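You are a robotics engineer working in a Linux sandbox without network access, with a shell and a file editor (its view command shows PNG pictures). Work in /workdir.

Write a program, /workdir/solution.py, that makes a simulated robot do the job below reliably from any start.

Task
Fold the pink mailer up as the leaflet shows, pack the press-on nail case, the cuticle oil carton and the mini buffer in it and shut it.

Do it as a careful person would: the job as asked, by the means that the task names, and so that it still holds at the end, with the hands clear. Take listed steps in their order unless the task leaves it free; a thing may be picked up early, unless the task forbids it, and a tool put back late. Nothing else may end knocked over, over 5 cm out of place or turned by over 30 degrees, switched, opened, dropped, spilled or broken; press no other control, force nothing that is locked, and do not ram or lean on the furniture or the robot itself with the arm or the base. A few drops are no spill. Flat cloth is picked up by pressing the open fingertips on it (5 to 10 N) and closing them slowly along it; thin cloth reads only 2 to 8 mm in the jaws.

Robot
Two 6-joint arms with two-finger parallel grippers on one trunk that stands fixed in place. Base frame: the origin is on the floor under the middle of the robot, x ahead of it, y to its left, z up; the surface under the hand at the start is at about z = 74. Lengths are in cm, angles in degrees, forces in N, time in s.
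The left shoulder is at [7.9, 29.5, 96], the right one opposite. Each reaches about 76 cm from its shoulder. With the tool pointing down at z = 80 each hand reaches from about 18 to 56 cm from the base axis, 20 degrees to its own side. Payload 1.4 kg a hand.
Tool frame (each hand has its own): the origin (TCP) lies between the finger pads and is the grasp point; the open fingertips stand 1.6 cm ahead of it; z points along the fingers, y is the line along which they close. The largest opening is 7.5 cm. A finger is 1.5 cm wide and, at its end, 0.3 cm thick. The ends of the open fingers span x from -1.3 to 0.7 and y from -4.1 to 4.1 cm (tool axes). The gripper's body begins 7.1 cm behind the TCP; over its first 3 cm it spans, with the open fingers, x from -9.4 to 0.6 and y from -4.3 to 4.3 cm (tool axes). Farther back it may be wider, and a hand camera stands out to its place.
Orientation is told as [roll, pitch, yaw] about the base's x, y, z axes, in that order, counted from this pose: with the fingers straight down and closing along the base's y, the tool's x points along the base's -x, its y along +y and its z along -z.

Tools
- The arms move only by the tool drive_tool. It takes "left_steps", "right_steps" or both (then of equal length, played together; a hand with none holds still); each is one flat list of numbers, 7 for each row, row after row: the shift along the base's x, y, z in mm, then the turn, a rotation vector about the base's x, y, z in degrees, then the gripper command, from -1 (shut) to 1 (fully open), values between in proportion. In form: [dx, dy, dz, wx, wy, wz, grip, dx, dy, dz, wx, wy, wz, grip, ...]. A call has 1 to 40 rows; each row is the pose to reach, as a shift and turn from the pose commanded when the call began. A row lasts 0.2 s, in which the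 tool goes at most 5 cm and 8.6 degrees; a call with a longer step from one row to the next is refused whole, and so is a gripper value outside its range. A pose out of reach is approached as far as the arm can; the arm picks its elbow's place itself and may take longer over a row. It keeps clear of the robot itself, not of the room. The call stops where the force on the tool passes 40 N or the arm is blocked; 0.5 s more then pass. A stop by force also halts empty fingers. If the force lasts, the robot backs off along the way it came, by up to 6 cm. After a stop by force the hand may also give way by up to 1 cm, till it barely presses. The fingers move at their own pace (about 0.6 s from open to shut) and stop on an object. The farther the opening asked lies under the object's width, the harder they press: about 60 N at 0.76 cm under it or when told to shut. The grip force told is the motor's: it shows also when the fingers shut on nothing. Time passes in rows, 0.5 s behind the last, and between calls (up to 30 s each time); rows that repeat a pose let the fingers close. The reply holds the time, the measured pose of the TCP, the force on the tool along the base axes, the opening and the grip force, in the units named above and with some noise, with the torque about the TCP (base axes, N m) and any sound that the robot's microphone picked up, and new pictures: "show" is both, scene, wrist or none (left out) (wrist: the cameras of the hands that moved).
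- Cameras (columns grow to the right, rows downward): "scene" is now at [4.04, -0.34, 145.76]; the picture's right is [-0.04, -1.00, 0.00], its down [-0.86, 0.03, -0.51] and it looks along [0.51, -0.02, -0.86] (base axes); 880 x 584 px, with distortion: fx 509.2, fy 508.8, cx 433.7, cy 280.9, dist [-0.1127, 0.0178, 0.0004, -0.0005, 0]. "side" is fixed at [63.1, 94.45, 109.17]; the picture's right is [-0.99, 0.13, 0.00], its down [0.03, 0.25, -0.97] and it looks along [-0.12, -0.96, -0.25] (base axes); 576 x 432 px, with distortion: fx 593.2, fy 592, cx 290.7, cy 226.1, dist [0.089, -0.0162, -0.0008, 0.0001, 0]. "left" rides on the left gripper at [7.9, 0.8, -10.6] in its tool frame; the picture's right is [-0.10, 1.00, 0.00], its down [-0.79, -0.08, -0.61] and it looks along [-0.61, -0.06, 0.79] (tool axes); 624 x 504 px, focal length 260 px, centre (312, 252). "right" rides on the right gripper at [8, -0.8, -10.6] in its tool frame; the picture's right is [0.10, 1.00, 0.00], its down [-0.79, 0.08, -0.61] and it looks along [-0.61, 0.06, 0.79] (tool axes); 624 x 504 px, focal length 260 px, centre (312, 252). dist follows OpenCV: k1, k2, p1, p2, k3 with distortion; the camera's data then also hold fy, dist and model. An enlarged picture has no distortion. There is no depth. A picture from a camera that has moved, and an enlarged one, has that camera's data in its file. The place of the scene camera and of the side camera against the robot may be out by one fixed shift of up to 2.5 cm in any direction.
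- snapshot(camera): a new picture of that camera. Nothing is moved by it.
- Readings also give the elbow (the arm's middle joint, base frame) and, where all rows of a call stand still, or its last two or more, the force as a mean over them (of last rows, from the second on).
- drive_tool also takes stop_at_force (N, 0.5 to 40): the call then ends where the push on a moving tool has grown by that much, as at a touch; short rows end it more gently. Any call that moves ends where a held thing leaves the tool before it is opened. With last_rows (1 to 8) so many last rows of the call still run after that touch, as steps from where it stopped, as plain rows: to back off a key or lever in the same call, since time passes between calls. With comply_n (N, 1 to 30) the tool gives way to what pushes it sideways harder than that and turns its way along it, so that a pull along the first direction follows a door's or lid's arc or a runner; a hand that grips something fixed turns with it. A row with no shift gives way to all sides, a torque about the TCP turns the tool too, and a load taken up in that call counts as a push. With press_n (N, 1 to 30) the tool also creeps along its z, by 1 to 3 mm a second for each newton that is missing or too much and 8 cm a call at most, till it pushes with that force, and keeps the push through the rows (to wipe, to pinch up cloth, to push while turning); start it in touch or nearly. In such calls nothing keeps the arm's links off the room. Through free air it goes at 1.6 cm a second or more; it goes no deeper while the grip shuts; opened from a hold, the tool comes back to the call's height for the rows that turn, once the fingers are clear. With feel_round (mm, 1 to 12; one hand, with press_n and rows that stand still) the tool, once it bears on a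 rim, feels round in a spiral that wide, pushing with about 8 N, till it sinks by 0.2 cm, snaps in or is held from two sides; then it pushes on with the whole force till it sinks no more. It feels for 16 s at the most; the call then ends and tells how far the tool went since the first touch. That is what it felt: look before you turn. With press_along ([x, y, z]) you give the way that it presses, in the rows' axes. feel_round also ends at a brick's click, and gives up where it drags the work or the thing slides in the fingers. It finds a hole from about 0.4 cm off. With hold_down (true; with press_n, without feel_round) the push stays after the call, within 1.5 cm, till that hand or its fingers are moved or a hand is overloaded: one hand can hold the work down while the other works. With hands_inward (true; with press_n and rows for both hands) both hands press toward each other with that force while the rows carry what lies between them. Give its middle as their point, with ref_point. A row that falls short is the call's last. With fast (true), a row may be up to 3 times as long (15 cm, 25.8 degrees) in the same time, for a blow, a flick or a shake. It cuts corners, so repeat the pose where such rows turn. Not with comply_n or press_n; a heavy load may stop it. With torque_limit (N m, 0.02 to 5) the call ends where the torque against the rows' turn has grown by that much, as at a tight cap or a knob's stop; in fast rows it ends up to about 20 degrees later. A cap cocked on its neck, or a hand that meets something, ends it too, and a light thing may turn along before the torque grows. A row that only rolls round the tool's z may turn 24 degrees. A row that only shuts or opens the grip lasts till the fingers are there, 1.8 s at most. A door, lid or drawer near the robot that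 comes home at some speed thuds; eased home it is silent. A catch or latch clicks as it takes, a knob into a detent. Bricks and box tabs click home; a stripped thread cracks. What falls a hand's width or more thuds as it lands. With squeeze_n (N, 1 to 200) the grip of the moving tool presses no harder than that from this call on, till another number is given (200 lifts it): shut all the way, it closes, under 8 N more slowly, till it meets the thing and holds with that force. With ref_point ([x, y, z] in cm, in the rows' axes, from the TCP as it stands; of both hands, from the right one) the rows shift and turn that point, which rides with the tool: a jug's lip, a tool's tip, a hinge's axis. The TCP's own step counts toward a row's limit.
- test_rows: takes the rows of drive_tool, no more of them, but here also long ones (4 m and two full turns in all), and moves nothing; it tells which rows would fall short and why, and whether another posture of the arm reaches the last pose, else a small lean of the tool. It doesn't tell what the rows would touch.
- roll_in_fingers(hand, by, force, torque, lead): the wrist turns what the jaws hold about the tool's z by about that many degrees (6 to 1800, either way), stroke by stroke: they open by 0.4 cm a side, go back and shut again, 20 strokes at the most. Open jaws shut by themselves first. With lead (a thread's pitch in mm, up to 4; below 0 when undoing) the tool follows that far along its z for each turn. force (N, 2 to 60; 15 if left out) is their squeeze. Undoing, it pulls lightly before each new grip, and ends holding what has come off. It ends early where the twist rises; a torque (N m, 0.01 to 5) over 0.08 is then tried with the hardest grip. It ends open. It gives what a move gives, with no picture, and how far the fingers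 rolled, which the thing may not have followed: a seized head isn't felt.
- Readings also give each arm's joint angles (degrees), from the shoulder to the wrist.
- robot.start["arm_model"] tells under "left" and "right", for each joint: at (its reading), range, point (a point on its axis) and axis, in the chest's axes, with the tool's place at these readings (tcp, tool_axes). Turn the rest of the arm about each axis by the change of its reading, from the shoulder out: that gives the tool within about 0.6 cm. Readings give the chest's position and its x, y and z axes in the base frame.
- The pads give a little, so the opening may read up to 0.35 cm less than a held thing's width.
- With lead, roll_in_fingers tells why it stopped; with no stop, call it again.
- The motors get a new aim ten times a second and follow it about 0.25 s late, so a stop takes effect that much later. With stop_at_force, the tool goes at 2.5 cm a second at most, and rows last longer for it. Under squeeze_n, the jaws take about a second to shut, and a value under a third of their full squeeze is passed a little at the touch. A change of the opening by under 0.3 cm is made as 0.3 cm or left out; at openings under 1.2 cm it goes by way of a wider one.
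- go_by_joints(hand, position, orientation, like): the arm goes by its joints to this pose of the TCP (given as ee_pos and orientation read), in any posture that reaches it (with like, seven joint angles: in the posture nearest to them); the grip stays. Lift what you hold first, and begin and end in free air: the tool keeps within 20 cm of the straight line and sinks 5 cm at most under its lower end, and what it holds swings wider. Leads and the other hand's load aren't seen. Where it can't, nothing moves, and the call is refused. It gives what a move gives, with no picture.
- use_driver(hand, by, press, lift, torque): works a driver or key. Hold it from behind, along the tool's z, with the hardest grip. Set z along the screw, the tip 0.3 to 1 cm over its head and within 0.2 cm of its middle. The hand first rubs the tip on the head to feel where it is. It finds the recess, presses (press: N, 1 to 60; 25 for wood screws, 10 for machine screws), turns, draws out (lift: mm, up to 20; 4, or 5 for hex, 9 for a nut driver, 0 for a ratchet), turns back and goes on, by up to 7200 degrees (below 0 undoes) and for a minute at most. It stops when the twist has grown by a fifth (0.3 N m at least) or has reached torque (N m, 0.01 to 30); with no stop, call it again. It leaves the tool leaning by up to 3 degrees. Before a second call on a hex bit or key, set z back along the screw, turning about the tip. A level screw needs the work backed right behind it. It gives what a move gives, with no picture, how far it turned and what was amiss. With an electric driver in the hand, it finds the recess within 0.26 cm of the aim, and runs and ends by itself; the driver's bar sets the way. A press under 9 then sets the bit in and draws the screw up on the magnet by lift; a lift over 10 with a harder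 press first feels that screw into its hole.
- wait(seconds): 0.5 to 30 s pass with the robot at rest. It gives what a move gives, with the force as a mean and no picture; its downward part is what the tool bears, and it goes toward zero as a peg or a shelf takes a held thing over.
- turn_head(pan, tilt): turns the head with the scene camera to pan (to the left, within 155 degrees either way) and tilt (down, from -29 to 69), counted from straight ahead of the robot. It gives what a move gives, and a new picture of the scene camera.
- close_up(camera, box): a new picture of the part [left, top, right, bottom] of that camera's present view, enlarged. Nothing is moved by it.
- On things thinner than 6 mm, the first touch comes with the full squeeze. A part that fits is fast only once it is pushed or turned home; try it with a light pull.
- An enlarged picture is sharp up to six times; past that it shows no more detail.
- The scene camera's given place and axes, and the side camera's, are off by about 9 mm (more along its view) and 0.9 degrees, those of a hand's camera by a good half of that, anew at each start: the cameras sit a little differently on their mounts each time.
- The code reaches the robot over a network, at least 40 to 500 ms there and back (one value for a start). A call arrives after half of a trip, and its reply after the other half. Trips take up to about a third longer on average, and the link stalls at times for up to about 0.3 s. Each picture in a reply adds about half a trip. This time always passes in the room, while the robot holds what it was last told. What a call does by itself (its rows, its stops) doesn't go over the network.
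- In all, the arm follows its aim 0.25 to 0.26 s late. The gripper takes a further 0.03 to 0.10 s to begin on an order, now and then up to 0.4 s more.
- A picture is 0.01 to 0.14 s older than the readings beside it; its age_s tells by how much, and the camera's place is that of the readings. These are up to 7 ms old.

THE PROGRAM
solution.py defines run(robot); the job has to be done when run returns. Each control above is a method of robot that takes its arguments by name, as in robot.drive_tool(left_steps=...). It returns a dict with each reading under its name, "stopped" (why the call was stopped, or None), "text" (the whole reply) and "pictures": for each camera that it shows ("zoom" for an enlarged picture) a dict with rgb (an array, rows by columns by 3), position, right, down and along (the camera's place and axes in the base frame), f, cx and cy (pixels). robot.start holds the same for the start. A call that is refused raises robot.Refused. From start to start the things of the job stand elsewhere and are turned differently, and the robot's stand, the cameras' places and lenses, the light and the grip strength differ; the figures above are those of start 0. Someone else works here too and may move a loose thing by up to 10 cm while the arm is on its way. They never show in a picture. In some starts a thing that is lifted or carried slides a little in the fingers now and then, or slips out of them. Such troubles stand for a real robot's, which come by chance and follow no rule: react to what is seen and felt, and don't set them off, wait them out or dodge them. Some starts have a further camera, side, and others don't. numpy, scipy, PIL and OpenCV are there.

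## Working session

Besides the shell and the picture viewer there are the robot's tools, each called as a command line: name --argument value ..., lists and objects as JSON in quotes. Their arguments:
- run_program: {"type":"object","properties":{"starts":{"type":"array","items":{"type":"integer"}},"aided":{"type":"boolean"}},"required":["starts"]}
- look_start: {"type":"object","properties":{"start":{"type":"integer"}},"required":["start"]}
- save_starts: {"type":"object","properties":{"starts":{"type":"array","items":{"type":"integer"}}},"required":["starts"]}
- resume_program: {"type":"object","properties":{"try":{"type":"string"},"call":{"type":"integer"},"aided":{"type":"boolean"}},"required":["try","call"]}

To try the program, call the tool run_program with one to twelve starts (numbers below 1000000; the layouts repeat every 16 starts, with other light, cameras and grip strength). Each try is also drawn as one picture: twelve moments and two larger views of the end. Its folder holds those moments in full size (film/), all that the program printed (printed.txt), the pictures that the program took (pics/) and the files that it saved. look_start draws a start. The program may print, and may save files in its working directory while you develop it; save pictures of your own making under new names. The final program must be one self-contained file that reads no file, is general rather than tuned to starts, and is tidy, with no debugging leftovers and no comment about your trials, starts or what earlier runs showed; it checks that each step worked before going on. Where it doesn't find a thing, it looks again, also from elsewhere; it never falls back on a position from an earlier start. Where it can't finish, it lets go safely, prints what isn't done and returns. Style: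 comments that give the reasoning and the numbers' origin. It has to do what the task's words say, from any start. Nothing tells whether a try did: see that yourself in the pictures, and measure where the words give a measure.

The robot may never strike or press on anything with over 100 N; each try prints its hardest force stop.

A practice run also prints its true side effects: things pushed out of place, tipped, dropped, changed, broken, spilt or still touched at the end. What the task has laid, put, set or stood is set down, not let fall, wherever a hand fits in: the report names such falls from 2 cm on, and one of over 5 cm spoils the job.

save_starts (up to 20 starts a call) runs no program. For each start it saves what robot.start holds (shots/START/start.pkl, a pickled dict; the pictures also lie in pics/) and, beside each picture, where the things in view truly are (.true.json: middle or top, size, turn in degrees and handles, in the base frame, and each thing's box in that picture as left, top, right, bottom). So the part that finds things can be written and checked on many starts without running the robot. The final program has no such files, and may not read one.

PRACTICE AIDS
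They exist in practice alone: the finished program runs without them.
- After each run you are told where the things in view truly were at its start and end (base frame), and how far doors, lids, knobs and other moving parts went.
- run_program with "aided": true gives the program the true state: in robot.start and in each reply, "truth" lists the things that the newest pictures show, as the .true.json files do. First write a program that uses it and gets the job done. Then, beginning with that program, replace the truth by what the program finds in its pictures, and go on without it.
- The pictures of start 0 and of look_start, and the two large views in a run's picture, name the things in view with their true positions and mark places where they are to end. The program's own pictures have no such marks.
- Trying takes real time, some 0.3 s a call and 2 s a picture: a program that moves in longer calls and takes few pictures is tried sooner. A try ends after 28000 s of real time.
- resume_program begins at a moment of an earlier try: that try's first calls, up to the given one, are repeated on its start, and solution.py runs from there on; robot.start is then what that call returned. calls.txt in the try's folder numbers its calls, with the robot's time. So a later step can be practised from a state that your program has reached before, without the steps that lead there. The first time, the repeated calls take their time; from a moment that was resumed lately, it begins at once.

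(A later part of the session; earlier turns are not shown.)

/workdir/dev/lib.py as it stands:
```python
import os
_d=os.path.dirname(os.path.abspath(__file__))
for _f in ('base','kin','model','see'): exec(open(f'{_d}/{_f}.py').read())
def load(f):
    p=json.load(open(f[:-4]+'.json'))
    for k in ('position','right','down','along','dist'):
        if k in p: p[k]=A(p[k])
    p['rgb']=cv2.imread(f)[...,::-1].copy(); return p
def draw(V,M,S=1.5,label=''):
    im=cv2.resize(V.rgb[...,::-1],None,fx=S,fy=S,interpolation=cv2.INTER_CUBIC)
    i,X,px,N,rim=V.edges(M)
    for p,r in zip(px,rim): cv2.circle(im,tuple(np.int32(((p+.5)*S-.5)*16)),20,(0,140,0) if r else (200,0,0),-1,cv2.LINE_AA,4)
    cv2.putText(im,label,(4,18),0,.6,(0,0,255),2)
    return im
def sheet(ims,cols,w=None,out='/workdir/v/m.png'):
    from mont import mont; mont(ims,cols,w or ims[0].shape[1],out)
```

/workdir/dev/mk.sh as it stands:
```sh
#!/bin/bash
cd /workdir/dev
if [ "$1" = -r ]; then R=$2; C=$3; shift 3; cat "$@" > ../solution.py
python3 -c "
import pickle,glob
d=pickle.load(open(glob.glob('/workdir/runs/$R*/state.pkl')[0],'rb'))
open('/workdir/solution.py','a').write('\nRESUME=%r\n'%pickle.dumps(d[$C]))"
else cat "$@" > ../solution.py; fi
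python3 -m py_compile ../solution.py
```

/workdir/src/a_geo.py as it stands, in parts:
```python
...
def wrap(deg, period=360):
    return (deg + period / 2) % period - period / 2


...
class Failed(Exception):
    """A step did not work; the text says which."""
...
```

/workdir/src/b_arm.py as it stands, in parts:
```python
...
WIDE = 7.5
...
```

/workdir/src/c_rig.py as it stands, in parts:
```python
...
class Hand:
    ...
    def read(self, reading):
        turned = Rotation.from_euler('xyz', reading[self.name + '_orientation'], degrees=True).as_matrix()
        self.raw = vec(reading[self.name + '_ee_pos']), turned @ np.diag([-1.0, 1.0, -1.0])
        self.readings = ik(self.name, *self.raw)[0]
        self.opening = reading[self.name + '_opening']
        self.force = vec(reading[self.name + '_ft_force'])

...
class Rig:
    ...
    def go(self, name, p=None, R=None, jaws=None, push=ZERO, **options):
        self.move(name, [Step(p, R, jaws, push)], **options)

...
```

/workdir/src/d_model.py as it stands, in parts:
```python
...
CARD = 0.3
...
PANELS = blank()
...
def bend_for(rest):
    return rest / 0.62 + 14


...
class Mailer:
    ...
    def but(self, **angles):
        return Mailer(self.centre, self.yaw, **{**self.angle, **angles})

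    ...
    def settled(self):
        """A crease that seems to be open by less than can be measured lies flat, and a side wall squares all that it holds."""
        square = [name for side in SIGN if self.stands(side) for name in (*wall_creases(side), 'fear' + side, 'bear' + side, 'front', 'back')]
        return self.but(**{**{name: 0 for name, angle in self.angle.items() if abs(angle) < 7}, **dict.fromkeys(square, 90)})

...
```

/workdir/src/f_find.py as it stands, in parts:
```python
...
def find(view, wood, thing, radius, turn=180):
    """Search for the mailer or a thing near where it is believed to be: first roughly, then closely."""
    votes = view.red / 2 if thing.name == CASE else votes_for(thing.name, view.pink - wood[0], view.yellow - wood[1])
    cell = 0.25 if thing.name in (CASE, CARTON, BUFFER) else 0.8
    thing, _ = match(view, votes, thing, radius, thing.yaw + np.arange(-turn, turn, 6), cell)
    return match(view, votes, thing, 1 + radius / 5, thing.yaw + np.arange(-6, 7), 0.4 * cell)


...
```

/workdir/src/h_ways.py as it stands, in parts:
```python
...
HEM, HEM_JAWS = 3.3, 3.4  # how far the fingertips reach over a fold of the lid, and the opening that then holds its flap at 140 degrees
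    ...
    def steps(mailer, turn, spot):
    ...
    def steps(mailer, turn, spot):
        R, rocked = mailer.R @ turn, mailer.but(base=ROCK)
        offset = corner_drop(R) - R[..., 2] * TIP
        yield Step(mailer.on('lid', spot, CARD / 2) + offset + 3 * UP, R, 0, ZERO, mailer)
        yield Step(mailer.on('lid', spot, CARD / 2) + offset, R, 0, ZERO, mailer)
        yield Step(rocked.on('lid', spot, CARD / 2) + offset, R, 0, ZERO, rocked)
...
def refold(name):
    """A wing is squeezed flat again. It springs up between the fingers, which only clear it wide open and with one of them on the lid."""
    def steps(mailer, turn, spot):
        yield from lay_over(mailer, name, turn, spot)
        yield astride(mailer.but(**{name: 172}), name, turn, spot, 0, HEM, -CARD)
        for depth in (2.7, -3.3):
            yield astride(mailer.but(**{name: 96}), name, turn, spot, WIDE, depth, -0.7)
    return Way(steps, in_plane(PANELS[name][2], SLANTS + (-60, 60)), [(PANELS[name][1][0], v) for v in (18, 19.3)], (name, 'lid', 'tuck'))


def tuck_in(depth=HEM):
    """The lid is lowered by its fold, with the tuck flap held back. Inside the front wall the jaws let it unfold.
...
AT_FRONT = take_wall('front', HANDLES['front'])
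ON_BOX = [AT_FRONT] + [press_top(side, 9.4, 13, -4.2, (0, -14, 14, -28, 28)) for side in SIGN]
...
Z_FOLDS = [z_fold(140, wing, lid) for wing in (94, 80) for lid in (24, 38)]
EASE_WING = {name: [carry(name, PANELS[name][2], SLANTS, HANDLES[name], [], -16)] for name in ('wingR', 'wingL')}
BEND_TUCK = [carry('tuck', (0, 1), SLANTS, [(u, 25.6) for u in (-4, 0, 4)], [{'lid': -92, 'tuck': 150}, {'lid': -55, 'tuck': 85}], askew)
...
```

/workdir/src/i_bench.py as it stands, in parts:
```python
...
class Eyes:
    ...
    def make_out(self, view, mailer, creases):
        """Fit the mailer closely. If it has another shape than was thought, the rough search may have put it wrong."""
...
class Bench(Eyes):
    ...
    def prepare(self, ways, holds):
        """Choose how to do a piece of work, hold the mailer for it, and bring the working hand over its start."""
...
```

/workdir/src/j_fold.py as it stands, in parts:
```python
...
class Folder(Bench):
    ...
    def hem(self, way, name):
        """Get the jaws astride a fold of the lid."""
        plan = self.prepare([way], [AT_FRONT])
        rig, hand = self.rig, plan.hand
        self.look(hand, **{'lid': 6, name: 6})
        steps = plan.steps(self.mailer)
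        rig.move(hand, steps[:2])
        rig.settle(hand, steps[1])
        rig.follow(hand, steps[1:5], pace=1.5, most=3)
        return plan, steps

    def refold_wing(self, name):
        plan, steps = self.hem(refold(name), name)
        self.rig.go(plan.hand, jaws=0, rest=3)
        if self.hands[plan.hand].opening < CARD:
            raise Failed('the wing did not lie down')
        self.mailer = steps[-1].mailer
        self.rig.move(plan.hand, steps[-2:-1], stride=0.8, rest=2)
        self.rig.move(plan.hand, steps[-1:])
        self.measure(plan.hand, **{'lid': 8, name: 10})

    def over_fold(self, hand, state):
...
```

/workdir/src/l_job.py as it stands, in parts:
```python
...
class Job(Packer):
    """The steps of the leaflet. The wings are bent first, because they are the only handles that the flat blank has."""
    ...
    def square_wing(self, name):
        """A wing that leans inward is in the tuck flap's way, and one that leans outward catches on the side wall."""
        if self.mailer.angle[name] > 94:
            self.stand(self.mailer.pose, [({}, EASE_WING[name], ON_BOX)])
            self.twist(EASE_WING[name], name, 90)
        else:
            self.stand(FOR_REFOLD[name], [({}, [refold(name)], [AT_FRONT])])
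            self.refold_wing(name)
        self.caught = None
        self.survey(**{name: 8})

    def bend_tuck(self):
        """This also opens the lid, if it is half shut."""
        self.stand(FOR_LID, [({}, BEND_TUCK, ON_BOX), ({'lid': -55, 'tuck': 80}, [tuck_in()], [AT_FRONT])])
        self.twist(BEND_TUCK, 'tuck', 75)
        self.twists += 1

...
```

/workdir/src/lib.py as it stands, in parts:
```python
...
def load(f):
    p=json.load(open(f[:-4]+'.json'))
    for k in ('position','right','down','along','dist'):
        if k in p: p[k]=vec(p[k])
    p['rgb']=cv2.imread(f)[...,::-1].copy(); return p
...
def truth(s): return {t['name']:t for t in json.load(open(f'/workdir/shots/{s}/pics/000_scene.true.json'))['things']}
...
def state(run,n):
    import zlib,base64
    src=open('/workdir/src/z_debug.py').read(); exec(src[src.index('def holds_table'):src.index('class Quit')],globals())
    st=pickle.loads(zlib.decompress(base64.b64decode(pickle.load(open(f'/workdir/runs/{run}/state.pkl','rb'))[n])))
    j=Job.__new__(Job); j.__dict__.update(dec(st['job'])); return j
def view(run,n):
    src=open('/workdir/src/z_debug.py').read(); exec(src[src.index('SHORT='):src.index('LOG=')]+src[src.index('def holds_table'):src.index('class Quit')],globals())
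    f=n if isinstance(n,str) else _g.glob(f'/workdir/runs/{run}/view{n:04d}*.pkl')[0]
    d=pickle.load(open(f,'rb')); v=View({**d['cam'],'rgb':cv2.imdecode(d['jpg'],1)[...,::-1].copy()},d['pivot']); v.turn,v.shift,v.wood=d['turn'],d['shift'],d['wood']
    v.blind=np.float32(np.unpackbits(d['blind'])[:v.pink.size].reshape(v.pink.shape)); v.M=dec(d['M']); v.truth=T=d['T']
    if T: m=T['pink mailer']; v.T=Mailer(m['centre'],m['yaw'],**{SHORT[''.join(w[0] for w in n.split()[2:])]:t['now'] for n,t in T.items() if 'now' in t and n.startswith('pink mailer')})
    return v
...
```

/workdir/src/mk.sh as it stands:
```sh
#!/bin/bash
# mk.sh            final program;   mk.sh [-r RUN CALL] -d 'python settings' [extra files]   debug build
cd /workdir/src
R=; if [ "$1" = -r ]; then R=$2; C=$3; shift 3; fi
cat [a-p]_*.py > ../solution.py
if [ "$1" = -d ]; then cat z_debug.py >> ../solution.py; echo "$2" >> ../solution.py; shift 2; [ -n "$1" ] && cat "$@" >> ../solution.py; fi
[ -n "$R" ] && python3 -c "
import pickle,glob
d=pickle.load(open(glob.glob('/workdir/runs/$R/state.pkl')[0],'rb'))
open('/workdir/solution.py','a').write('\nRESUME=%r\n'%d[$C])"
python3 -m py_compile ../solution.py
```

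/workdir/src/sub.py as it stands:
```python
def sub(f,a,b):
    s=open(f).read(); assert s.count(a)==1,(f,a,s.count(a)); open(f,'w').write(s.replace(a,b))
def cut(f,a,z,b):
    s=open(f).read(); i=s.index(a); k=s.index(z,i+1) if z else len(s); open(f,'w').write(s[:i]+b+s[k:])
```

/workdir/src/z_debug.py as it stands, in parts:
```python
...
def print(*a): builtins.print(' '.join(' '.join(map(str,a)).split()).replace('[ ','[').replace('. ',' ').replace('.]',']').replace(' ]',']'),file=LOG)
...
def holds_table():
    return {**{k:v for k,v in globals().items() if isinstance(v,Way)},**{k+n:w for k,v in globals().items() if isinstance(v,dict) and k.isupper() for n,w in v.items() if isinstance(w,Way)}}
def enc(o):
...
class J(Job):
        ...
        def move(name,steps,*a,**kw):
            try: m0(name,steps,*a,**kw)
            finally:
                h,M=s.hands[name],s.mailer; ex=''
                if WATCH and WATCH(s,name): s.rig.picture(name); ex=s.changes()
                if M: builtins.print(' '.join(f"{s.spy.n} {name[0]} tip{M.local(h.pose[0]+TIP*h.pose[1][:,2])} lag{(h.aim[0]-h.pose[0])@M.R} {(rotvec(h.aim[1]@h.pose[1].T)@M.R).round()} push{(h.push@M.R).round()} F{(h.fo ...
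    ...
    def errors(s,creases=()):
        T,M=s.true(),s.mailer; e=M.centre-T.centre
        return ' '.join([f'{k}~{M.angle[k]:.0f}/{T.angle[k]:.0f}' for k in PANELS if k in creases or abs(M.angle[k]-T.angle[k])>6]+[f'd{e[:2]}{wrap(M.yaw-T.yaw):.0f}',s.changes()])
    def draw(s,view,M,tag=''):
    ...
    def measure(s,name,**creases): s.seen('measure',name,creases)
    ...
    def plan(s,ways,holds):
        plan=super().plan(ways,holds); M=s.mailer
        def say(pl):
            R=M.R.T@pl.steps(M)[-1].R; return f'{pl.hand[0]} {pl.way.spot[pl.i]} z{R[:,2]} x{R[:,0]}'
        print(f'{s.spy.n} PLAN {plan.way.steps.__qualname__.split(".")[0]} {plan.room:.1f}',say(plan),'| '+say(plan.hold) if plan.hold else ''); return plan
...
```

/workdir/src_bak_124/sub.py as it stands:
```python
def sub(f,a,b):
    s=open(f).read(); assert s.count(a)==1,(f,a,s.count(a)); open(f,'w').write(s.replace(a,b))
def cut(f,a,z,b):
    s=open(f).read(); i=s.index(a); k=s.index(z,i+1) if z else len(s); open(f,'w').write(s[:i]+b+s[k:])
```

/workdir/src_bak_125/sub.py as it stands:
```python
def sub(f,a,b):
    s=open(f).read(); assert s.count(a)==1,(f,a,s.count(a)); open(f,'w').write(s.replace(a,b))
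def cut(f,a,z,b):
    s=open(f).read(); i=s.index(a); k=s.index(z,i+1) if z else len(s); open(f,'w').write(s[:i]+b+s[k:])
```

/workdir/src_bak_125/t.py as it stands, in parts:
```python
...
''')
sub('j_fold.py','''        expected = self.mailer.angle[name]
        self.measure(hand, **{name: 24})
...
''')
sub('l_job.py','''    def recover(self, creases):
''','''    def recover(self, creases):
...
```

```bash
cd /workdir/src; grep -n -E 'TILT (1[5-9]|2[0-9])' ../runs/125_start{22,26,31}/log.txt | cut -c13-140 | head -12; cat > t2.py <<'E'
from lib import *
# offline make_out on stored surveys: scene view followed by its close-up
def test(run,n,**creases):
    v,c=view(run,n),view(run,n+1)
    j=Job.__new__(Job); j.mailer,j.wood=v.M,v.wood; j.head_view=lambda *a,**k:c; t0=time.time()
    m=find(v,v.wood,v.M,13,36)[0]
    try: m=j.make_out(v,m,creases).settled(); r=' '.join(f'{k}~{m.angle[k]:.0f}/{v.T.angle[k]:.0f}' for k in PANELS if k in creases or abs(m.angle[k]-v.T.angle[k])>6)+f' yaw{wrap(m.yaw-v.T.yaw):.0f}'
    except Failed as e: r='FAIL'
    print(run,n,'tilt',v.truth['pink mailer']['tilt'],r,f'{time.time()-t0:.0f}s',flush=True)
def surveys(run):
    ns=sorted(int(f[-9:-5]) for f in _g.glob(f'/workdir/runs/{run}/view*h.pkl')); return [n for n in ns if n+1 in ns and 'dist' in pickle.load(open(f'/workdir/runs/{run}/view{n:04d}h.pkl','rb'))['cam'] and 'dist' not in pickle.load(open(f'/workdir/runs/{run}/view{n+1:04d}h.pkl','rb'))['cam']]
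import glob as _g
if __name__=='__main__':
  for s in (22,26,31):
    run=f'125_start{s}'; k=0
    for n in surveys(run):
        if view(run,n).truth['pink mailer']['tilt']>10:
            k+=1
            if k%4==1: test(run,n)
E
nohup python3 t2.py > /tmp/t2.txt 2>&1 &
```

```text
start26/log.txt:140:473 look r by0.0 [-0.1 -0.4 0.2][-1 0 -2] front~88/85 back~52/63 d[-2.8 -5.9]10 {front=85 back=63 lid=-54 fe
start26/log.txt:147:488 look r by0.0 [-0.1 -0.4 0.2][-1 0 -2] front~88/85 back~52/63 d[-2.8 -5.9]10 {TILT 23}
start26/log.txt:154:503 look r by0.0 [-0.1 -0.4 0.2][-1 0 -2] front~88/85 back~52/63 d[-2.8 -5.9]10 {TILT 23}
start26/log.txt:161:518 look r by0.0 [-0.1 -0.4 0.2][-1 0 -2] front~88/85 back~52/63 d[-2.8 -5.9]10 {TILT 23}
start26/log.txt:168:533 look r by0.0 [-0.1 -0.4 0.2][-1 0 -2] front~88/85 back~52/63 d[-2.8 -5.9]10 {TILT 23}
start31/log.txt:107:380 look r by0.0 [-0.1 -0.4 0.1][-1 -3 1] front~86/88 back~49/62 lid~-65/-56 d[-3.4 -4.7]12 {front=88 back=6
start31/log.txt:110:392 stock front~65/88 back~48/62 lid~-63/-56 fearL~-9/-17 d[-0.4 -0.3]0 {TILT 20}
start31/log.txt:113:394 look r by0.0 [-0 -0.2 0.5][-1 -3 -0] front~65/88 back~48/62 lid~-63/-56 fearL~-9/-17 d[-0.4 -0.3]0 {TILT
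start31/log.txt:116:405 stock front~65/88 back~46/62 fearL~0/-17 d[-0.4 -0.4]1 {TILT 20}
```

resume_program --try "125_start25" --call 569 --aided true

```text
start 25: the program ran to its end; ended at 1422 s after 120 calls; force stops 0; side effects: none; picture: runs/126_start25/film.png
truly, at the start (base frame, cm): pink mailer middle [48.3, -21.2, 74.1], turned -88.0 degrees; press-on nail case middle [44.1, 24.9, 75.2], turned 4.0 degrees; pink mailer inside top [48.7, -21.2, 74.3], turned -88.0 degrees; cuticle oil carton middle [44.6, 17.7, 75.2], turned 4.0 degrees; mini buffer middle [45.0, 12.1, 75.2], turned 4.0 degrees; pink mailer left front ear middle [39.0, -9.4, 74.1], turned to -0.0 degrees (shut 90.0, open 0.0); pink mailer front wall middle [39.2, -21.5, 74.1], turned to 0.0 degrees (shut 90.0, open 0.0); pink mailer left outer wall middle [47.9, -8.2, 74.1], turned to -0.0 degrees (shut 90.0, open 0.0); pink mailer left wall top middle [47.7, -4.8, 74.1], turned to 0.0 degrees (shut 90.0, open 0.0); pink mailer left inner wall middle [47.6, -1.3, 74.1], turned to 0.0 degrees (shut 90.0, open 0.0); pink mailer right front ear middle [39.7, -33.6, 74.1], turned to -0.0 degrees (shut 90.0, open 0.0); pink mailer left back ear middle [56.8, -8.9, 74.1], turned to 0.0 degrees (shut 90.0, open 0.0); pink mailer back wall middle [57.3, -21.0, 74.1], turned to -0.0 degrees (shut 90.0, open 0.0); pink mailer right outer wall middle [48.6, -34.2, 74.1], turned to -0.0 degrees (shut 90.0, open 0.0); pink mailer right wall top middle [48.8, -37.7, 74.1], turned to 0.0 degrees (shut 90.0, open 0.0); pink mailer right back ear middle [57.5, -33.1, 74.1], turned to 0.0 degrees (shut 90.0, open 0.0)
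truly, at the end (base frame, cm): pink mailer middle [36.5, -14.5, 74.1], turned -90.0 degrees; press-on nail case middle [38.8, -11.2, 75.1], turned -86.0 degrees; pink mailer inside top [36.9, -14.5, 74.3], turned -90.0 degrees; cuticle oil carton middle [33.8, -13.2, 75.1], turned -91.0 degrees; mini buffer middle [37.8, -19.9, 75.1], turned 0.0 degrees; pink mailer right lid wing middle [46.7, -23.4, 85.0], turned to 86.6 degrees (shut 90.0, open 0.0); pink mailer right wall top middle [36.5, -24.0, 80.5], turned to 89.9 degrees (shut 90.0, open 0.0); pink mailer right outer wall middle [36.5, -24.3, 77.3], turned to 89.6 degrees (shut 90.0, open 0.0); pink mailer right inner wall middle [36.5, -23.6, 77.4], turned to 89.5 degrees (shut 90.0, open 0.0); pink mailer right back ear middle [39.7, -24.0, 77.2], turned to 89.5 degrees (shut 90.0, open 0.0); pink mailer right front ear middle [33.2, -24.0, 77.1], turned to 89.5 degrees (shut 90.0, open 0.0); pink mailer lid middle [47.7, -14.6, 82.9], turned to -64.8 degrees (shut 90.0, open 0.0); pink mailer tuck flap middle [55.4, -14.6, 86.5], turned to 0.3 degrees (shut 90.0, open 0.0)
truly, parts that move: pink mailer left front ear turns from 90 (shut) to 0 (open) degrees: -0 at the start, -47.8 to 172 on the way, 89.5 at the end; pink mailer front wall turns from 90 (shut) to 0 (open) degrees: 0 at the start, 0 to 153.5 on the way, 91.2 at the end; pink mailer left outer wall turns from 90 (shut) to 0 (open) degrees: -0 at the start, -0.1 to 90.6 on the way, 89.6 at the end; pink mailer left wall top turns from 90 (shut) to 0 (open) degrees: 0 at the start, 0 to 97.9 on the way, 81.4 at the end; pink mailer left inner wall turns from 90 (shut) to 0 (open) degrees: 0 at the start, 0 to 110 on the way, 97.9 at the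 end; pink mailer right front ear turns from 90 (shut) to 0 (open) degrees: -0 at the start, -53.4 to 172 on the way, 89.5 at the end; pink mailer left back ear turns from 90 (shut) to 0 (open) degrees: 0 at the start, -1.2 to 172 on the way, 89.5 at the end; pink mailer back wall turns from 90 (shut) to 0 (open) degrees: -0 at the start, -0 to 140.4 on the way, 89.8 at the end
Not done: set the wings square, shut the lid, bend the tuck flap.
```

```bash
cd /workdir/src; cat /tmp/t2.txt | cut -c1-150; cut -c1-150 ../runs/126_start25/log.txt | grep -v -E 'grip front|look r'; grep -E '^(60[0-9]|61[0-2]) ' ../runs/126_start25/trace.txt | cut -c1-150
```

```text
125_start22 480 tilt 38 base~39/0 innerR~48/57 topL~90/83 innerL~90/96 yaw0 1s
125_start22 497 tilt 38 base~38/0 topR~48/42 innerR~48/57 topL~90/83 innerL~90/96 yaw0 1s
125_start22 514 tilt 38 FAIL 1s
125_start22 531 tilt 38 base~39/0 fearR~115/94 innerR~46/57 topL~90/83 innerL~90/96 yaw0 1s
125_start26 481 tilt 23 base~22/0 yaw1 2s
125_start26 498 tilt 23 base~23/0 fearR~104/93 yaw1 1s
125_start26 515 tilt 23 base~23/0 fearR~104/93 yaw1 2s
125_start26 541 tilt 23 base~22/0 yaw1 2s
125_start26 549 tilt 23 base~22/0 fearR~104/93 yaw1 2s
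125_start31 389 tilt 20 base~19/0 yaw0 1s
== 569 set the wings square (0s, t=0)
570 SLIDE [36.9 -9.7 -91.6] [37 -15 -90] [-6.5 -8.6] front
572 look l by0.4 [0.1 -0.4 -0.3][-2 0 -1] front~90/89 topL~90/81 innerL~90/98 d[0.1 -0]0 {topL=81 innerL=98 x=36.8 y=-9.7 yaw=-92}
582 stock topL~90/81 innerL~90/98 d[0.1 0]1 {y=-14.5}
582 PLAN refold 1.8 l [-8.7 19.3] z[1 -0 0] x[-0 -0.9 -0.4] | r [6.5 -8.6] z[0 0 -1] x[1 -0 0]
591 look l by0.4 [-0.7 0.6 -0.1][0 -2 1] lid~-64/-64 wingL~78/74 topL~90/81 innerL~90/98 d[0.3 0]1 {TILT 1}
595-602 follow wingL 136/137 [-3.4 -4 2.1] {TILT 1}
610 measure l by0.5 [-0.7 0.3 -0.5][0 -0 1] lid~-65/-65 wingL~96/97 topL~90/81 innerL~90/98 d[0.1 -0.1]1 {TILT 3}
616 stock wingL~98/97 topL~90/81 innerL~90/98 d[0.3 0]0
== 616 set the wings square (155s, t=1311)
616 PLAN carry 2.5 l [-10.6 18.5] z[0.1 0.4 -0.9] x[-0 -0.9 -0.4] | r [9.4 -4.2] z[0 0 -1] x[-1 -0 0]
629 look l by0.5 [0.3 -0.1 0.1][-1 0 -2] lid~-67/-65 wingL~96/97 topL~90/81 innerL~90/98 d[0.3 0]0
637 grip wingL 0.22
643 measure l by0.5 [0.6 0 -0.2][-1 1 -2] lid~-69/-66 wingL~83/81 topL~90/81 innerL~90/98 d[0.3 0.1]0
649 stock wingL~82/81 topL~90/81 innerL~90/98 d[0.2 0.1]0
== 649 set the wings square (236s, t=1360)
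649 PLAN refold 1.8 l [-8.7 19.3] z[1 0 0] x[0 -0.9 -0.4] | r [6.5 -8.6] z[0 0 -1] x[1 0 0]
660 look l by0.5 [-0.2 0.6 0.2][-0 -2 1] lid~-67/-66 wingL~84/81 topL~90/81 innerL~90/98 d[0.8 0.1]1
666-673 follow wingL 134/136 [-3.6 -5.9 4.2]
681 measure l by0.6 [-0.7 0.3 -0.1][-0 -1 0] lid~-67/-65 wingL~101/100 topL~90/81 innerL~90/98 d[0.3 -0.1]0
687 stock wingL~101/100 topL~90/81 innerL~90/98 d[0.3 -0]0
689 stock topL~90/81 innerL~90/98 d[0.3 -0]0
Not done: set the wings square, shut the lid, bend the tuck flap.
601 l tip[-5.5 11.2 10.5] lag[-0.4 0.5 0.2] [0 -0 1] push[2 -1 1] F[-3 -4 2] o3.5 g0.3 {wingL=137 TILT 1}
604 l tip[-5.6 11.5 10.2] lag[-0.3 0.3 0.5] [-1 -1 0] push[0 0 0] F[-3 -7 2] o0.62 g57.2 {wingL=172 TILT 3}
606 l tip[-6 10.4 12.3] lag[-0.1 0.1 1.1] [-0 -1 -0] push[0 0 0] F[3 6 -4] o7.49 g0.0 {wingL=97 TILT 3}
608 l tip[-12.2 10.6 12.3] lag[0.1 -0.1 1.1] [1 -1 -1] push[0 0 0] F[3 7 -6] o7.49 g0.0 {TILT 3}
611 r tip[6.3 -5.7 2.4] lag[-0.1 0 0.1] [-0 0 0] push[0 0 0] F[2 1 3] o3.0 g0.0
612 r tip[6.3 -5.4 8.5] lag[-0 -0.3 0.1] [-1 -0 0] push[0 0 0] F[0 -0 -4] o3.0 g0.0
```

```bash
cd /workdir/src; grep -E '^(63[0-9]|64[0-2]) ' ../runs/126_start25/trace.txt | cut -c1-150
python3 - <<'E'
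from sub import *
sub('z_debug.py',"if k in creases or abs(M.angle[k]-T.angle[k])>6]","if k in creases or abs(M.angle[k]-T.angle[k])>6+6*(k[:3] in('top','inn'))]")
E
```

```text
631 l tip[-9.2 10.8 10.3] lag[0.1 0.1 0.3] [1 -1 0] push[0 0 0] F[-8 -10 -1] o6.1 g0.2
633 l tip[-8.8 11.3 10.7] lag[-0.1 -0.2 0.2] [-0 0 0] push[0 0 0] F[3 3 -0] o6.1 g0.0
635 l tip[-9.2 10.7 10] lag[0.1 0.1 0.8] [1 -0 -0] push[0 0 0] F[6 7 -0] o6.1 g0.1
637 l tip[-9.2 10.6 10] lag[0.1 0.2 0.8] [1 -0 -0] push[0 0 0] F[6 5 -0] o0.22 g57.0 {lid=-66 wingL=81}
639 l tip[-9.3 10.5 10] lag[0.1 0.3 0.8] [1 -0 -0] push[0 0 0] F[4 5 -1] o4.54 g0.1
641 l tip[-9.9 8.6 15] lag[-0 -0.3 0.5] [-0 -0 -0] push[0 0 0] F[7 8 1] o4.54 g0.0
```

```bash
cd /workdir/src; python3 - <<'E'
from sub import *
sub('h_ways.py',"HANDLES[name], [], -16)","HANDLES[name], [], -8)")
sub('h_ways.py',"mailer.but(**{name: 172}), name, turn, spot, 0, HEM, -CARD)","mailer.but(**{name: bend_for(92)}), name, turn, spot, 1.5, HEM)")
sub('h_ways.py',"A wing is squeezed flat again.","A wing is squeezed nearly flat.")
sub('j_fold.py',"""        self.rig.go(plan.hand, jaws=0, rest=3)
        if self.hands[plan.hand].opening < CARD:
            raise Failed('the wing did not lie down')
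""","""        self.rig.go(plan.hand, jaws=steps[5].jaws, rest=3)
""")
sub('j_fold.py',"""        self.rig.move(plan.hand, steps[-1:])
        self.measure(plan.hand, **{'lid': 8, name: 10})
""","""        self.rig.move(plan.hand, steps[-1:])
""")
sub('h_ways.py',"mailer.but(**{name: 96}), name, turn, spot, WIDE","mailer.but(**{name: 92}), name, turn, spot, WIDE")
E
./mk.sh -r 125_start25 569 -d 'TRIES=3; MAX_TIME=1500; K0=9; WATCH=lambda s,n: s.hands[n].pose[0][2]<100 and (not s.held or s.held.hand!=n) and s.mailer.local(s.hands[n].pose[0])[1]>-5'
```

```text
(no output)
```

resume_program --try "125_start25" --call 569 --aided true

```text
start 25: the program ran to its end; ended at 1383 s after 95 calls; force stops 0; side effects: nail mailer left roll is still touched; picture: runs/127_start25/film.png
truly, at the start (base frame, cm): pink mailer middle [48.3, -21.2, 74.1], turned -88.0 degrees; press-on nail case middle [44.1, 24.9, 75.2], turned 4.0 degrees; pink mailer inside top [48.7, -21.2, 74.3], turned -88.0 degrees; cuticle oil carton middle [44.6, 17.7, 75.2], turned 4.0 degrees; mini buffer middle [45.0, 12.1, 75.2], turned 4.0 degrees; pink mailer left front ear middle [39.0, -9.4, 74.1], turned to -0.0 degrees (shut 90.0, open 0.0); pink mailer front wall middle [39.2, -21.5, 74.1], turned to 0.0 degrees (shut 90.0, open 0.0); pink mailer left outer wall middle [47.9, -8.2, 74.1], turned to -0.0 degrees (shut 90.0, open 0.0); pink mailer left wall top middle [47.7, -4.8, 74.1], turned to 0.0 degrees (shut 90.0, open 0.0); pink mailer left inner wall middle [47.6, -1.3, 74.1], turned to 0.0 degrees (shut 90.0, open 0.0); pink mailer right front ear middle [39.7, -33.6, 74.1], turned to -0.0 degrees (shut 90.0, open 0.0); pink mailer left back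 ear middle [56.8, -8.9, 74.1], turned to 0.0 degrees (shut 90.0, open 0.0); pink mailer back wall middle [57.3, -21.0, 74.1], turned to -0.0 degrees (shut 90.0, open 0.0); pink mailer right outer wall middle [48.6, -34.2, 74.1], turned to -0.0 degrees (shut 90.0, open 0.0); pink mailer right wall top middle [48.8, -37.7, 74.1], turned to 0.0 degrees (shut 90.0, open 0.0); pink mailer right back ear middle [57.5, -33.1, 74.1], turned to 0.0 degrees (shut 90.0, open 0.0)
truly, at the end (base frame, cm): pink mailer middle [41.9, -10.2, 74.1], turned -171.0 degrees; press-on nail case middle [45.6, -11.8, 75.1], turned -166.0 degrees; pink mailer inside top [41.9, -10.5, 74.3], turned -171.0 degrees; cuticle oil carton middle [42.8, -7.2, 75.1], turned -171.0 degrees; mini buffer middle [36.7, -12.3, 75.1], turned -81.0 degrees; pink mailer left front ear middle [50.7, -5.4, 77.2], turned to 90.0 degrees (shut 90.0, open 0.0); pink mailer left wall top middle [51.2, -8.6, 80.5], turned to 83.9 degrees (shut 90.0, open 0.0); pink mailer left inner wall middle [50.8, -8.7, 77.4], turned to 95.4 degrees (shut 90.0, open 0.0); pink mailer left outer wall middle [51.5, -8.6, 77.3], turned to 90.4 degrees (shut 90.0, open 0.0); pink mailer tuck flap middle [44.2, -24.3, 89.6], turned to 76.8 degrees (shut 90.0, open 0.0); pink mailer left back ear middle [51.7, -11.9, 77.2], turned to 90.0 degrees (shut 90.0, open 0.0); pink mailer right lid wing middle [34.6, -20.8, 85.7], turned to 86.6 degrees (shut 90.0, open 0.0); pink mailer front wall middle [40.9, -4.3, 77.3], turned to 89.7 degrees (shut 90.0, open 0.0); pink mailer lid middle [43.6, -20.7, 83.7], turned to -55.5 degrees (shut 90.0, open 0.0); pink mailer left lid wing middle [51.9, -18.0, 85.7], turned to 91.0 degrees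 (shut 90.0, open 0.0); pink mailer back wall middle [42.8, -16.0, 77.3], turned to 89.9 degrees (shut 90.0, open 0.0)
truly, parts that move: pink mailer left front ear turns from 90 (shut) to 0 (open) degrees: -0 at the start, -0 to 90 on the way, 90 at the end; pink mailer front wall turns from 90 (shut) to 0 (open) degrees: 0 at the start, 0 to 91.2 on the way, 89.7 at the end; pink mailer left outer wall turns from 90 (shut) to 0 (open) degrees: -0 at the start, -0 to 90.4 on the way, 90.4 at the end; pink mailer left wall top turns from 90 (shut) to 0 (open) degrees: 0 at the start, 0 to 83.9 on the way, 83.9 at the end; pink mailer left inner wall turns from 90 (shut) to 0 (open) degrees: 0 at the start, 0 to 97.9 on the way, 95.4 at the end; pink mailer right front ear turns from 90 (shut) to 0 (open) degrees: -0 at the start, -0 to 89.5 on the way, 89.5 at the end; pink mailer left back ear turns from 90 (shut) to 0 (open) degrees: 0 at the start, 0 to 90 on the way, 90 at the end; pink mailer back wall turns from 90 (shut) to 0 (open) degrees: -0 at the start, -0 to 91 on the way, 89.9 at the end
, line 2680, in enc if isinstance(o,dict): return {k:enc(v) for k,v in o.items()} ~~~^^^ File "solution.py", line 2678, in enc if isinstance(o,Way): return ('#way',[k for k,v in holds_table().items() if v is o][0]) ~~~~~~~~~~~~~~~~~~~~~~~~~~~~~~~~~~~~~~~~~~~~~~^^^ IndexError: list index out of range
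```

```bash
cd /workdir/src; cut -c1-150 ../runs/127_start25/log.txt | grep -v -E 'grip front'
```

```text
== 569 set the wings square (0s, t=0)
570 SLIDE [36.9 -9.7 -91.6] [37 -15 -90] [-6.5 -8.6] front
572 look l by0.5 [0.2 -0.4 -0.3][-2 1 -1] front~90/89 d[0.1 -0]0 {topL=81 innerL=98 x=36.8 y=-9.7 yaw=-92}
582 stock d[0.1 -0]0 {y=-14.5}
582 PLAN refold 2.1 l [-8.7 19.3] z[1 -0 0] x[-0 -0.9 -0.4] | r [6.5 -8.6] z[0 0 -1] x[1 -0 0]
584 look r by0.4 [0.7 -0.4 -0.1][-1 0 5] front~90/89 d[0.1 -0]0
592 look l by0.3 [-0.7 0.6 0][-1 -2 1] lid~-66/-64 wingL~77/74 d[0.4 -0]1
598-605 follow wingL 134/133 [-4.4 -6.5 3.4]
617 stock wingL~92/91 d[0.3 -0]0
== 617 bend the tuck flap (152s, t=1311)
617 SLIDE [37.1 -14.5 -90.8] [43 -9 -170] [6.5 -8.6] front
619 look r by0.4 [0.9 -0.5 0][-1 1 4] front~90/91 d[0.3 -0]0
632 stock d[0.1 0.1]0 {lid=-63}
632 PLAN carry 1.1 r [0 25.6] z[-0.5 0.4 -0.8] x[0.9 0.2 -0.4] | l [-9.4 -4.2] z[0 0.5 -0.9] x[1 -0 -0]
635 look l by0.5 [-0.4 0.5 0.3][-1 -2 -0] d[0.1 0.1]0
642 look r by0.5 [0.2 -0.1 -0.6][-0 -1 3] lid~-65/-63 tuck~0/0 d[0.1 0.1]0
646 grip tuck 0.22
664 measure r by0.5 [-0.1 -0.3 -0][-3 2 2] lid~-56/-56 tuck~76/77 d[-0 0.1]1
CRASH tion.py", line 2679, in enc if type(o).__name__ in ('Hand','Space','Table','Map','Thing','Mailer','Plan'): return ('#obj',type(o).__name__,enc(o
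```

```bash
cd /workdir/src; grep -E '^(64[6-9]|65[0-9]|66[0-2]) ' ../runs/127_start25/trace.txt | cut -c1-150 | sed 's/push\[0 0 0\]//'
python3 - <<'E'
from sub import *
sub('z_debug.py',"for n,w in v.items() if isinstance(w,Way)}}","for n,w in v.items() if isinstance(w,Way)},**{f'BOX{n}':w for n,w in enumerate(ON_BOX)}}")
sub('j_fold.py',"self.prepare([way], [AT_FRONT])","self.prepare([way], ON_BOX)")
s=open('l_job.py').read().replace("[tuck_in()], [AT_FRONT]","[tuck_in()], ON_BOX").replace("[refold(name)], [AT_FRONT]","[refold(name)], ON_BOX"); open('l_job.py','w').write(s)
E
./mk.sh -r 125_start25 569 -d 'TRIES=3; MAX_TIME=1500; K0=9; WATCH=lambda s,n: s.last=="shut the lid" and s.hands[n].pose[0][2]<100 and (not s.held or s.held.hand!=n) and s.mailer.local(s.hands[n].pose[0])[1]>-5'
```

```text
646 r tip[-0.3 17.4 12.8] lag[0.3 0.1 -0] [1 0 1]  F[1 1 3] o0.22 g57.2 {lid=-60 tuck=21}
648 r tip[-0.2 17 12] lag[-0.1 0.1 -0.5] [2 -0 1]  F[-3 3 3] o0.22 g57.2 {lid=-69 tuck=59}
650 r tip[-0.2 16.6 9.6] lag[-0.1 -0.3 -0] [0 0 0]  F[1 1 5] o0.22 g56.7 {lid=-80 tuck=105}
652 r tip[-0.2 16 7.2] lag[-0 -0.3 -0.2] [0 1 0]  F[3 2 4] o0.22 g56.7 {lid=-88 tuck=146}
654 r tip[-0.2 16.2 9.8] lag[-0.1 -0.5 0] [-1 0 0]  F[-2 2 -2] o0.22 g57.2 {lid=-77 tuck=127}
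656 r tip[-0.2 15.6 12.4] lag[-0.1 -0.4 -0.1] [-1 0 0]  F[2 1 -3] o0.19 g56.9 {lid=-64 tuck=105}
658 r tip[-0.2 14.7 14.6] lag[-0.1 -0.4 0.1] [-1 0 0]  F[0 1 -4] o0.19 g57.0 {lid=-52 tuck=83}
660 r tip[-0.2 14.5 14.5] lag[-0.1 -0.2 0.1] [0 0 0]  F[-2 -1 -3] o4.54 g0.0 {lid=-56 tuck=77}
662 r tip[2.6 11.8 19] lag[0.2 -0.1 0.2] [0 -0 -1]  F[1 2 -3] o4.54 g0.1
```

resume_program --try "125_start25" --call 569 --aided true

```text
start 25: the program ran to its end; ended at 1930 s after 417 calls; force stops 0; side effects: none; picture: runs/128_start25/film.png
truly, at the start (base frame, cm): pink mailer middle [48.3, -21.2, 74.1], turned -88.0 degrees; press-on nail case middle [44.1, 24.9, 75.2], turned 4.0 degrees; pink mailer inside top [48.7, -21.2, 74.3], turned -88.0 degrees; cuticle oil carton middle [44.6, 17.7, 75.2], turned 4.0 degrees; mini buffer middle [45.0, 12.1, 75.2], turned 4.0 degrees; pink mailer left front ear middle [39.0, -9.4, 74.1], turned to -0.0 degrees (shut 90.0, open 0.0); pink mailer front wall middle [39.2, -21.5, 74.1], turned to 0.0 degrees (shut 90.0, open 0.0); pink mailer left outer wall middle [47.9, -8.2, 74.1], turned to -0.0 degrees (shut 90.0, open 0.0); pink mailer left wall top middle [47.7, -4.8, 74.1], turned to 0.0 degrees (shut 90.0, open 0.0); pink mailer left inner wall middle [47.6, -1.3, 74.1], turned to 0.0 degrees (shut 90.0, open 0.0); pink mailer right front ear middle [39.7, -33.6, 74.1], turned to -0.0 degrees (shut 90.0, open 0.0); pink mailer left back ear middle [56.8, -8.9, 74.1], turned to 0.0 degrees (shut 90.0, open 0.0); pink mailer back wall middle [57.3, -21.0, 74.1], turned to -0.0 degrees (shut 90.0, open 0.0); pink mailer right outer wall middle [48.6, -34.2, 74.1], turned to -0.0 degrees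 (shut 90.0, open 0.0); pink mailer right wall top middle [48.8, -37.7, 74.1], turned to 0.0 degrees (shut 90.0, open 0.0); pink mailer right back ear middle [57.5, -33.1, 74.1], turned to 0.0 degrees (shut 90.0, open 0.0)
truly, at the end (base frame, cm): pink mailer middle [39.6, -14.9, 74.1], turned -111.0 degrees; press-on nail case middle [42.8, -12.6, 75.1], turned -107.0 degrees; pink mailer inside top [40.0, -15.1, 74.3], turned -111.0 degrees; cuticle oil carton middle [37.2, -12.4, 75.1], turned -110.0 degrees; mini buffer middle [38.5, -21.1, 75.1], turned -24.0 degrees; pink mailer right lid wing middle [42.1, -25.0, 86.7], turned to 93.6 degrees (shut 90.0, open 0.0); pink mailer tuck flap middle [47.1, -17.8, 92.9], turned to 72.7 degrees (shut 90.0, open 0.0); pink mailer right wall top middle [36.2, -23.8, 80.4], turned to 91.1 degrees (shut 90.0, open 0.0); pink mailer lid middle [47.1, -17.8, 85.8], turned to -22.0 degrees (shut 90.0, open 0.0); pink mailer right outer wall middle [36.1, -24.1, 77.3], turned to 89.6 degrees (shut 90.0, open 0.0); pink mailer right inner wall middle [36.4, -23.4, 77.3], turned to 88.3 degrees (shut 90.0, open 0.0)
truly, parts that move: pink mailer left front ear turns from 90 (shut) to 0 (open) degrees: -0 at the start, -0 to 90 on the way, 89.5 at the end; pink mailer front wall turns from 90 (shut) to 0 (open) degrees: 0 at the start, 0 to 90.8 on the way, 90.6 at the end; pink mailer left outer wall turns from 90 (shut) to 0 (open) degrees: -0 at the start, -0 to 90.4 on the way, 89.6 at the end; pink mailer left wall top turns from 90 (shut) to 0 (open) degrees: 0 at the start, 0 to 89.4 on the way, 88.6 at the end; pink mailer left inner wall turns from 90 (shut) to 0 (open) degrees: 0 at the start, 0 to 97.9 on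 the way, 90.8 at the end; pink mailer right front ear turns from 90 (shut) to 0 (open) degrees: -0 at the start, -0 to 90 on the way, 89.5 at the end; pink mailer left back ear turns from 90 (shut) to 0 (open) degrees: 0 at the start, 0 to 90 on the way, 89.5 at the end; pink mailer back wall turns from 90 (shut) to 0 (open) degrees: -0 at the start, -0 to 91.2 on the way, 90 at the end
Not done: shut the lid, set the wings square, bend the tuck flap.
```

```bash
cd /workdir/src; cut -c1-150 ../runs/128_start25/log.txt | grep -v -E 'grip front|SLIDE|look' | tail -n +3
```

```text
580 PLAN refold 2.1 l [-8.7 18] z[1 -0 0] x[-0 -0.9 -0.4] | r [9.4 -4.2] z[0 0 -1] x[-1 0 0]
590-595 follow wingL 136/134 [-5.4 -6.8 4.1] {wingL=134 x=37.6}
603 stock wingL~93/92 d[0.2 0]1 {lid=-59 wingL=92 yaw=-92}
== 603 bend the tuck flap (121s, t=1304)
615 stock d[0.1 0.1]0 {x=42.1 y=-10.0 yaw=-170}
615 PLAN carry 1.5 r [0 25.6] z[-0.3 0.5 -0.8] x[1 0.1 -0.2] | l [9.4 -4.2] z[-0 0.5 -0.9] x[0.9 0.4 0.2]
624 grip tuck 0.22
634 measure r by0.3 [0 -0.3 -0.1][-2 3 3] lid~-56/-55 tuck~75/75 d[0 0.2]1 {lid=-55 tuck=75 topR=92}
== 634 shut the lid (243s, t=1373)
634 PLAN tuck_in 1.6 r [0 23.6] z[-0.5 0.1 -0.9] x[0.9 0.1 -0.5] | l [9.4 -4.2] z[-0 0.5 -0.9] x[0.9 0.4 0.2]
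643-650 follow tuck 134/135 [-4.1 6.4 -0.2]
652 measure r by0.5 [0.1 0.2 -0.2][-2 -2 4] lid~-58/-59 tuck~134/135 d[-0 0.2]1
658 measure r by0.3 [-0 -0.1 -0.4][-3 -1 2] lid~0/-7 tuck~142/144 d[0.1 0.1]0
666 measure r by0.4 [0.1 -0.7 0.3][-3 2 2] lid~42/42 d[0.2 -0]0
Trying to shut the lid: the lid did not go down.
693 stock lid~0/-5 tuck~92/90 d[0.1 0]1
== 693 shut the lid (419s, t=1447)
706 stock tuck~75/89 d[0.1 0]0
706 PLAN carry 1.5 r [4 25.6] z[-0.3 0.5 -0.8] x[1 0.1 -0.2] | l [-9.4 -4.2] z[0.5 0.4 -0.8] x[0.8 -0.6 0.1]
725 grip tuck 0.22
743 measure r by0.4 [0.1 -0.1 0][-4 1 3] lid~-31/-30 tuck~72/71 d[0.2 0]0
== 743 bend the tuck flap (566s, t=1532)
743 PLAN carry 1.5 r [4 25.6] z[-0.3 0.5 -0.8] x[1 0.1 -0.2] | l [-9.4 -4.2] z[0.5 0.4 -0.8] x[0.8 -0.6 0.1]
747 grip tuck 0.22
757 measure r by0.1 [0.1 -0.1 0][-4 1 3] lid~-34/-33 tuck~78/77 d[0.2 0.1]1 {lid=-33 tuck=77}
== 757 shut the lid (620s, t=1556)
757 PLAN tuck_in 1.3 r [0 23.6] z[-0.7 0.1 -0.7] x[0.7 0.1 -0.7] | l [-9.4 -4.2] z[0.5 0.4 -0.8] x[0.8 -0.6 0.1]
766-777 follow tuck 121/112 [1.5 6.5 15.9]
779 measure r by1.1 [0.2 -0.8 -0.7][0 -0 2] lid~-9/-13 tuck~115/112 d[0.2 0.1]1
Trying to shut the lid: the jaws did not get over the fold.
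805 stock lid~-17/-19 tuck~87/89 d[0.1 0]1
== 805 shut the lid (738s, t=1619)
817 stock d[0.1 0.1]0 {yaw=-150}
817 PLAN carry 1.5 r [4 25.6] z[-0.3 0.5 -0.8] x[1 0.1 -0.2] | l [-9.4 -4.2] z[-0 0.5 -0.9] x[1 -0 -0]
833 grip tuck 0.22
851 measure r by0.2 [-0 -0.1 0.1][-4 2 3] lid~-38/-36 tuck~88/86 d[0.1 0.1]1
== 851 shut the lid (867s, t=1693)
851 PLAN tuck_in 2.5 r [0 23.6] z[-0.5 0.1 -0.9] x[0.9 0.1 -0.5] | l [-9.4 -4.2] z[-0 0.5 -0.9] x[1 -0 -0]
860-867 follow tuck 136/138 [-5.3 6.1 1.6]
869 measure r by0.4 [0.4 0.1 -0.4][-2 -2 4] lid~-40/-39 tuck~139/138 d[0.1 0.1]1
875 measure r by0.4 [0.7 -0.3 -0.3][-1 -0 4] lid~0/-3 tuck~143/145 d[0.1 0.1]1
883 measure r by0.0 [0.8 -0.6 0.2][-3 2 4] lid~24/42 d[0.3 0.1]0
Trying to shut the lid: a wing has caught on its side wall.
898 stock lid~0/-7 tuck~74/76 d[0.1 0.1]1 {lid=-7 tuck=76 y=-8.7 yaw=-148}
== 898 shut the lid (1014s, t=1755)
898 PLAN carry 1.1 r [0 25.6] z[-0.5 0.4 -0.8] x[0.9 0.2 -0.4] | l [-9.4 -4.2] z[0.2 0.5 -0.8] x[0.8 -0.5 -0.1]
916 grip tuck 0.22
934 measure r by0.5 [0.1 -0 -0.1][-4 1 3] lid~-34/-33 tuck~76/74 d[0.2 0.1]1
== 934 set the wings square (1110s, t=1801)
Trying to set the wings square: the left hand does not see the mailer where it was.
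949 stock lid~-29/-32 wingR~89/88 d[0.1 0.1]0
== 949 set the wings square (1163s, t=1846)
961 stock d[0.2 0.1]1 {lid=-30 x=39.7 y=-14.9 yaw=-111}
961 PLAN refold 2.0 r [8.7 18] z[-0.9 -0.2 -0.4] x[-0.5 0.4 0.8] | l [-9.4 -4.2] z[0 0 -1] x[0.9 -0.5 0]
971-976 follow wingR 136/143 [3.7 6.7 -2.6] {wingR=143}
984 stock wingR~95/94 d[0.2 0]1 {lid=-22 wingR=94}
986 stock d[0.2 0]1
Not done: shut the lid, set the wings square, bend the tuck flap.
```

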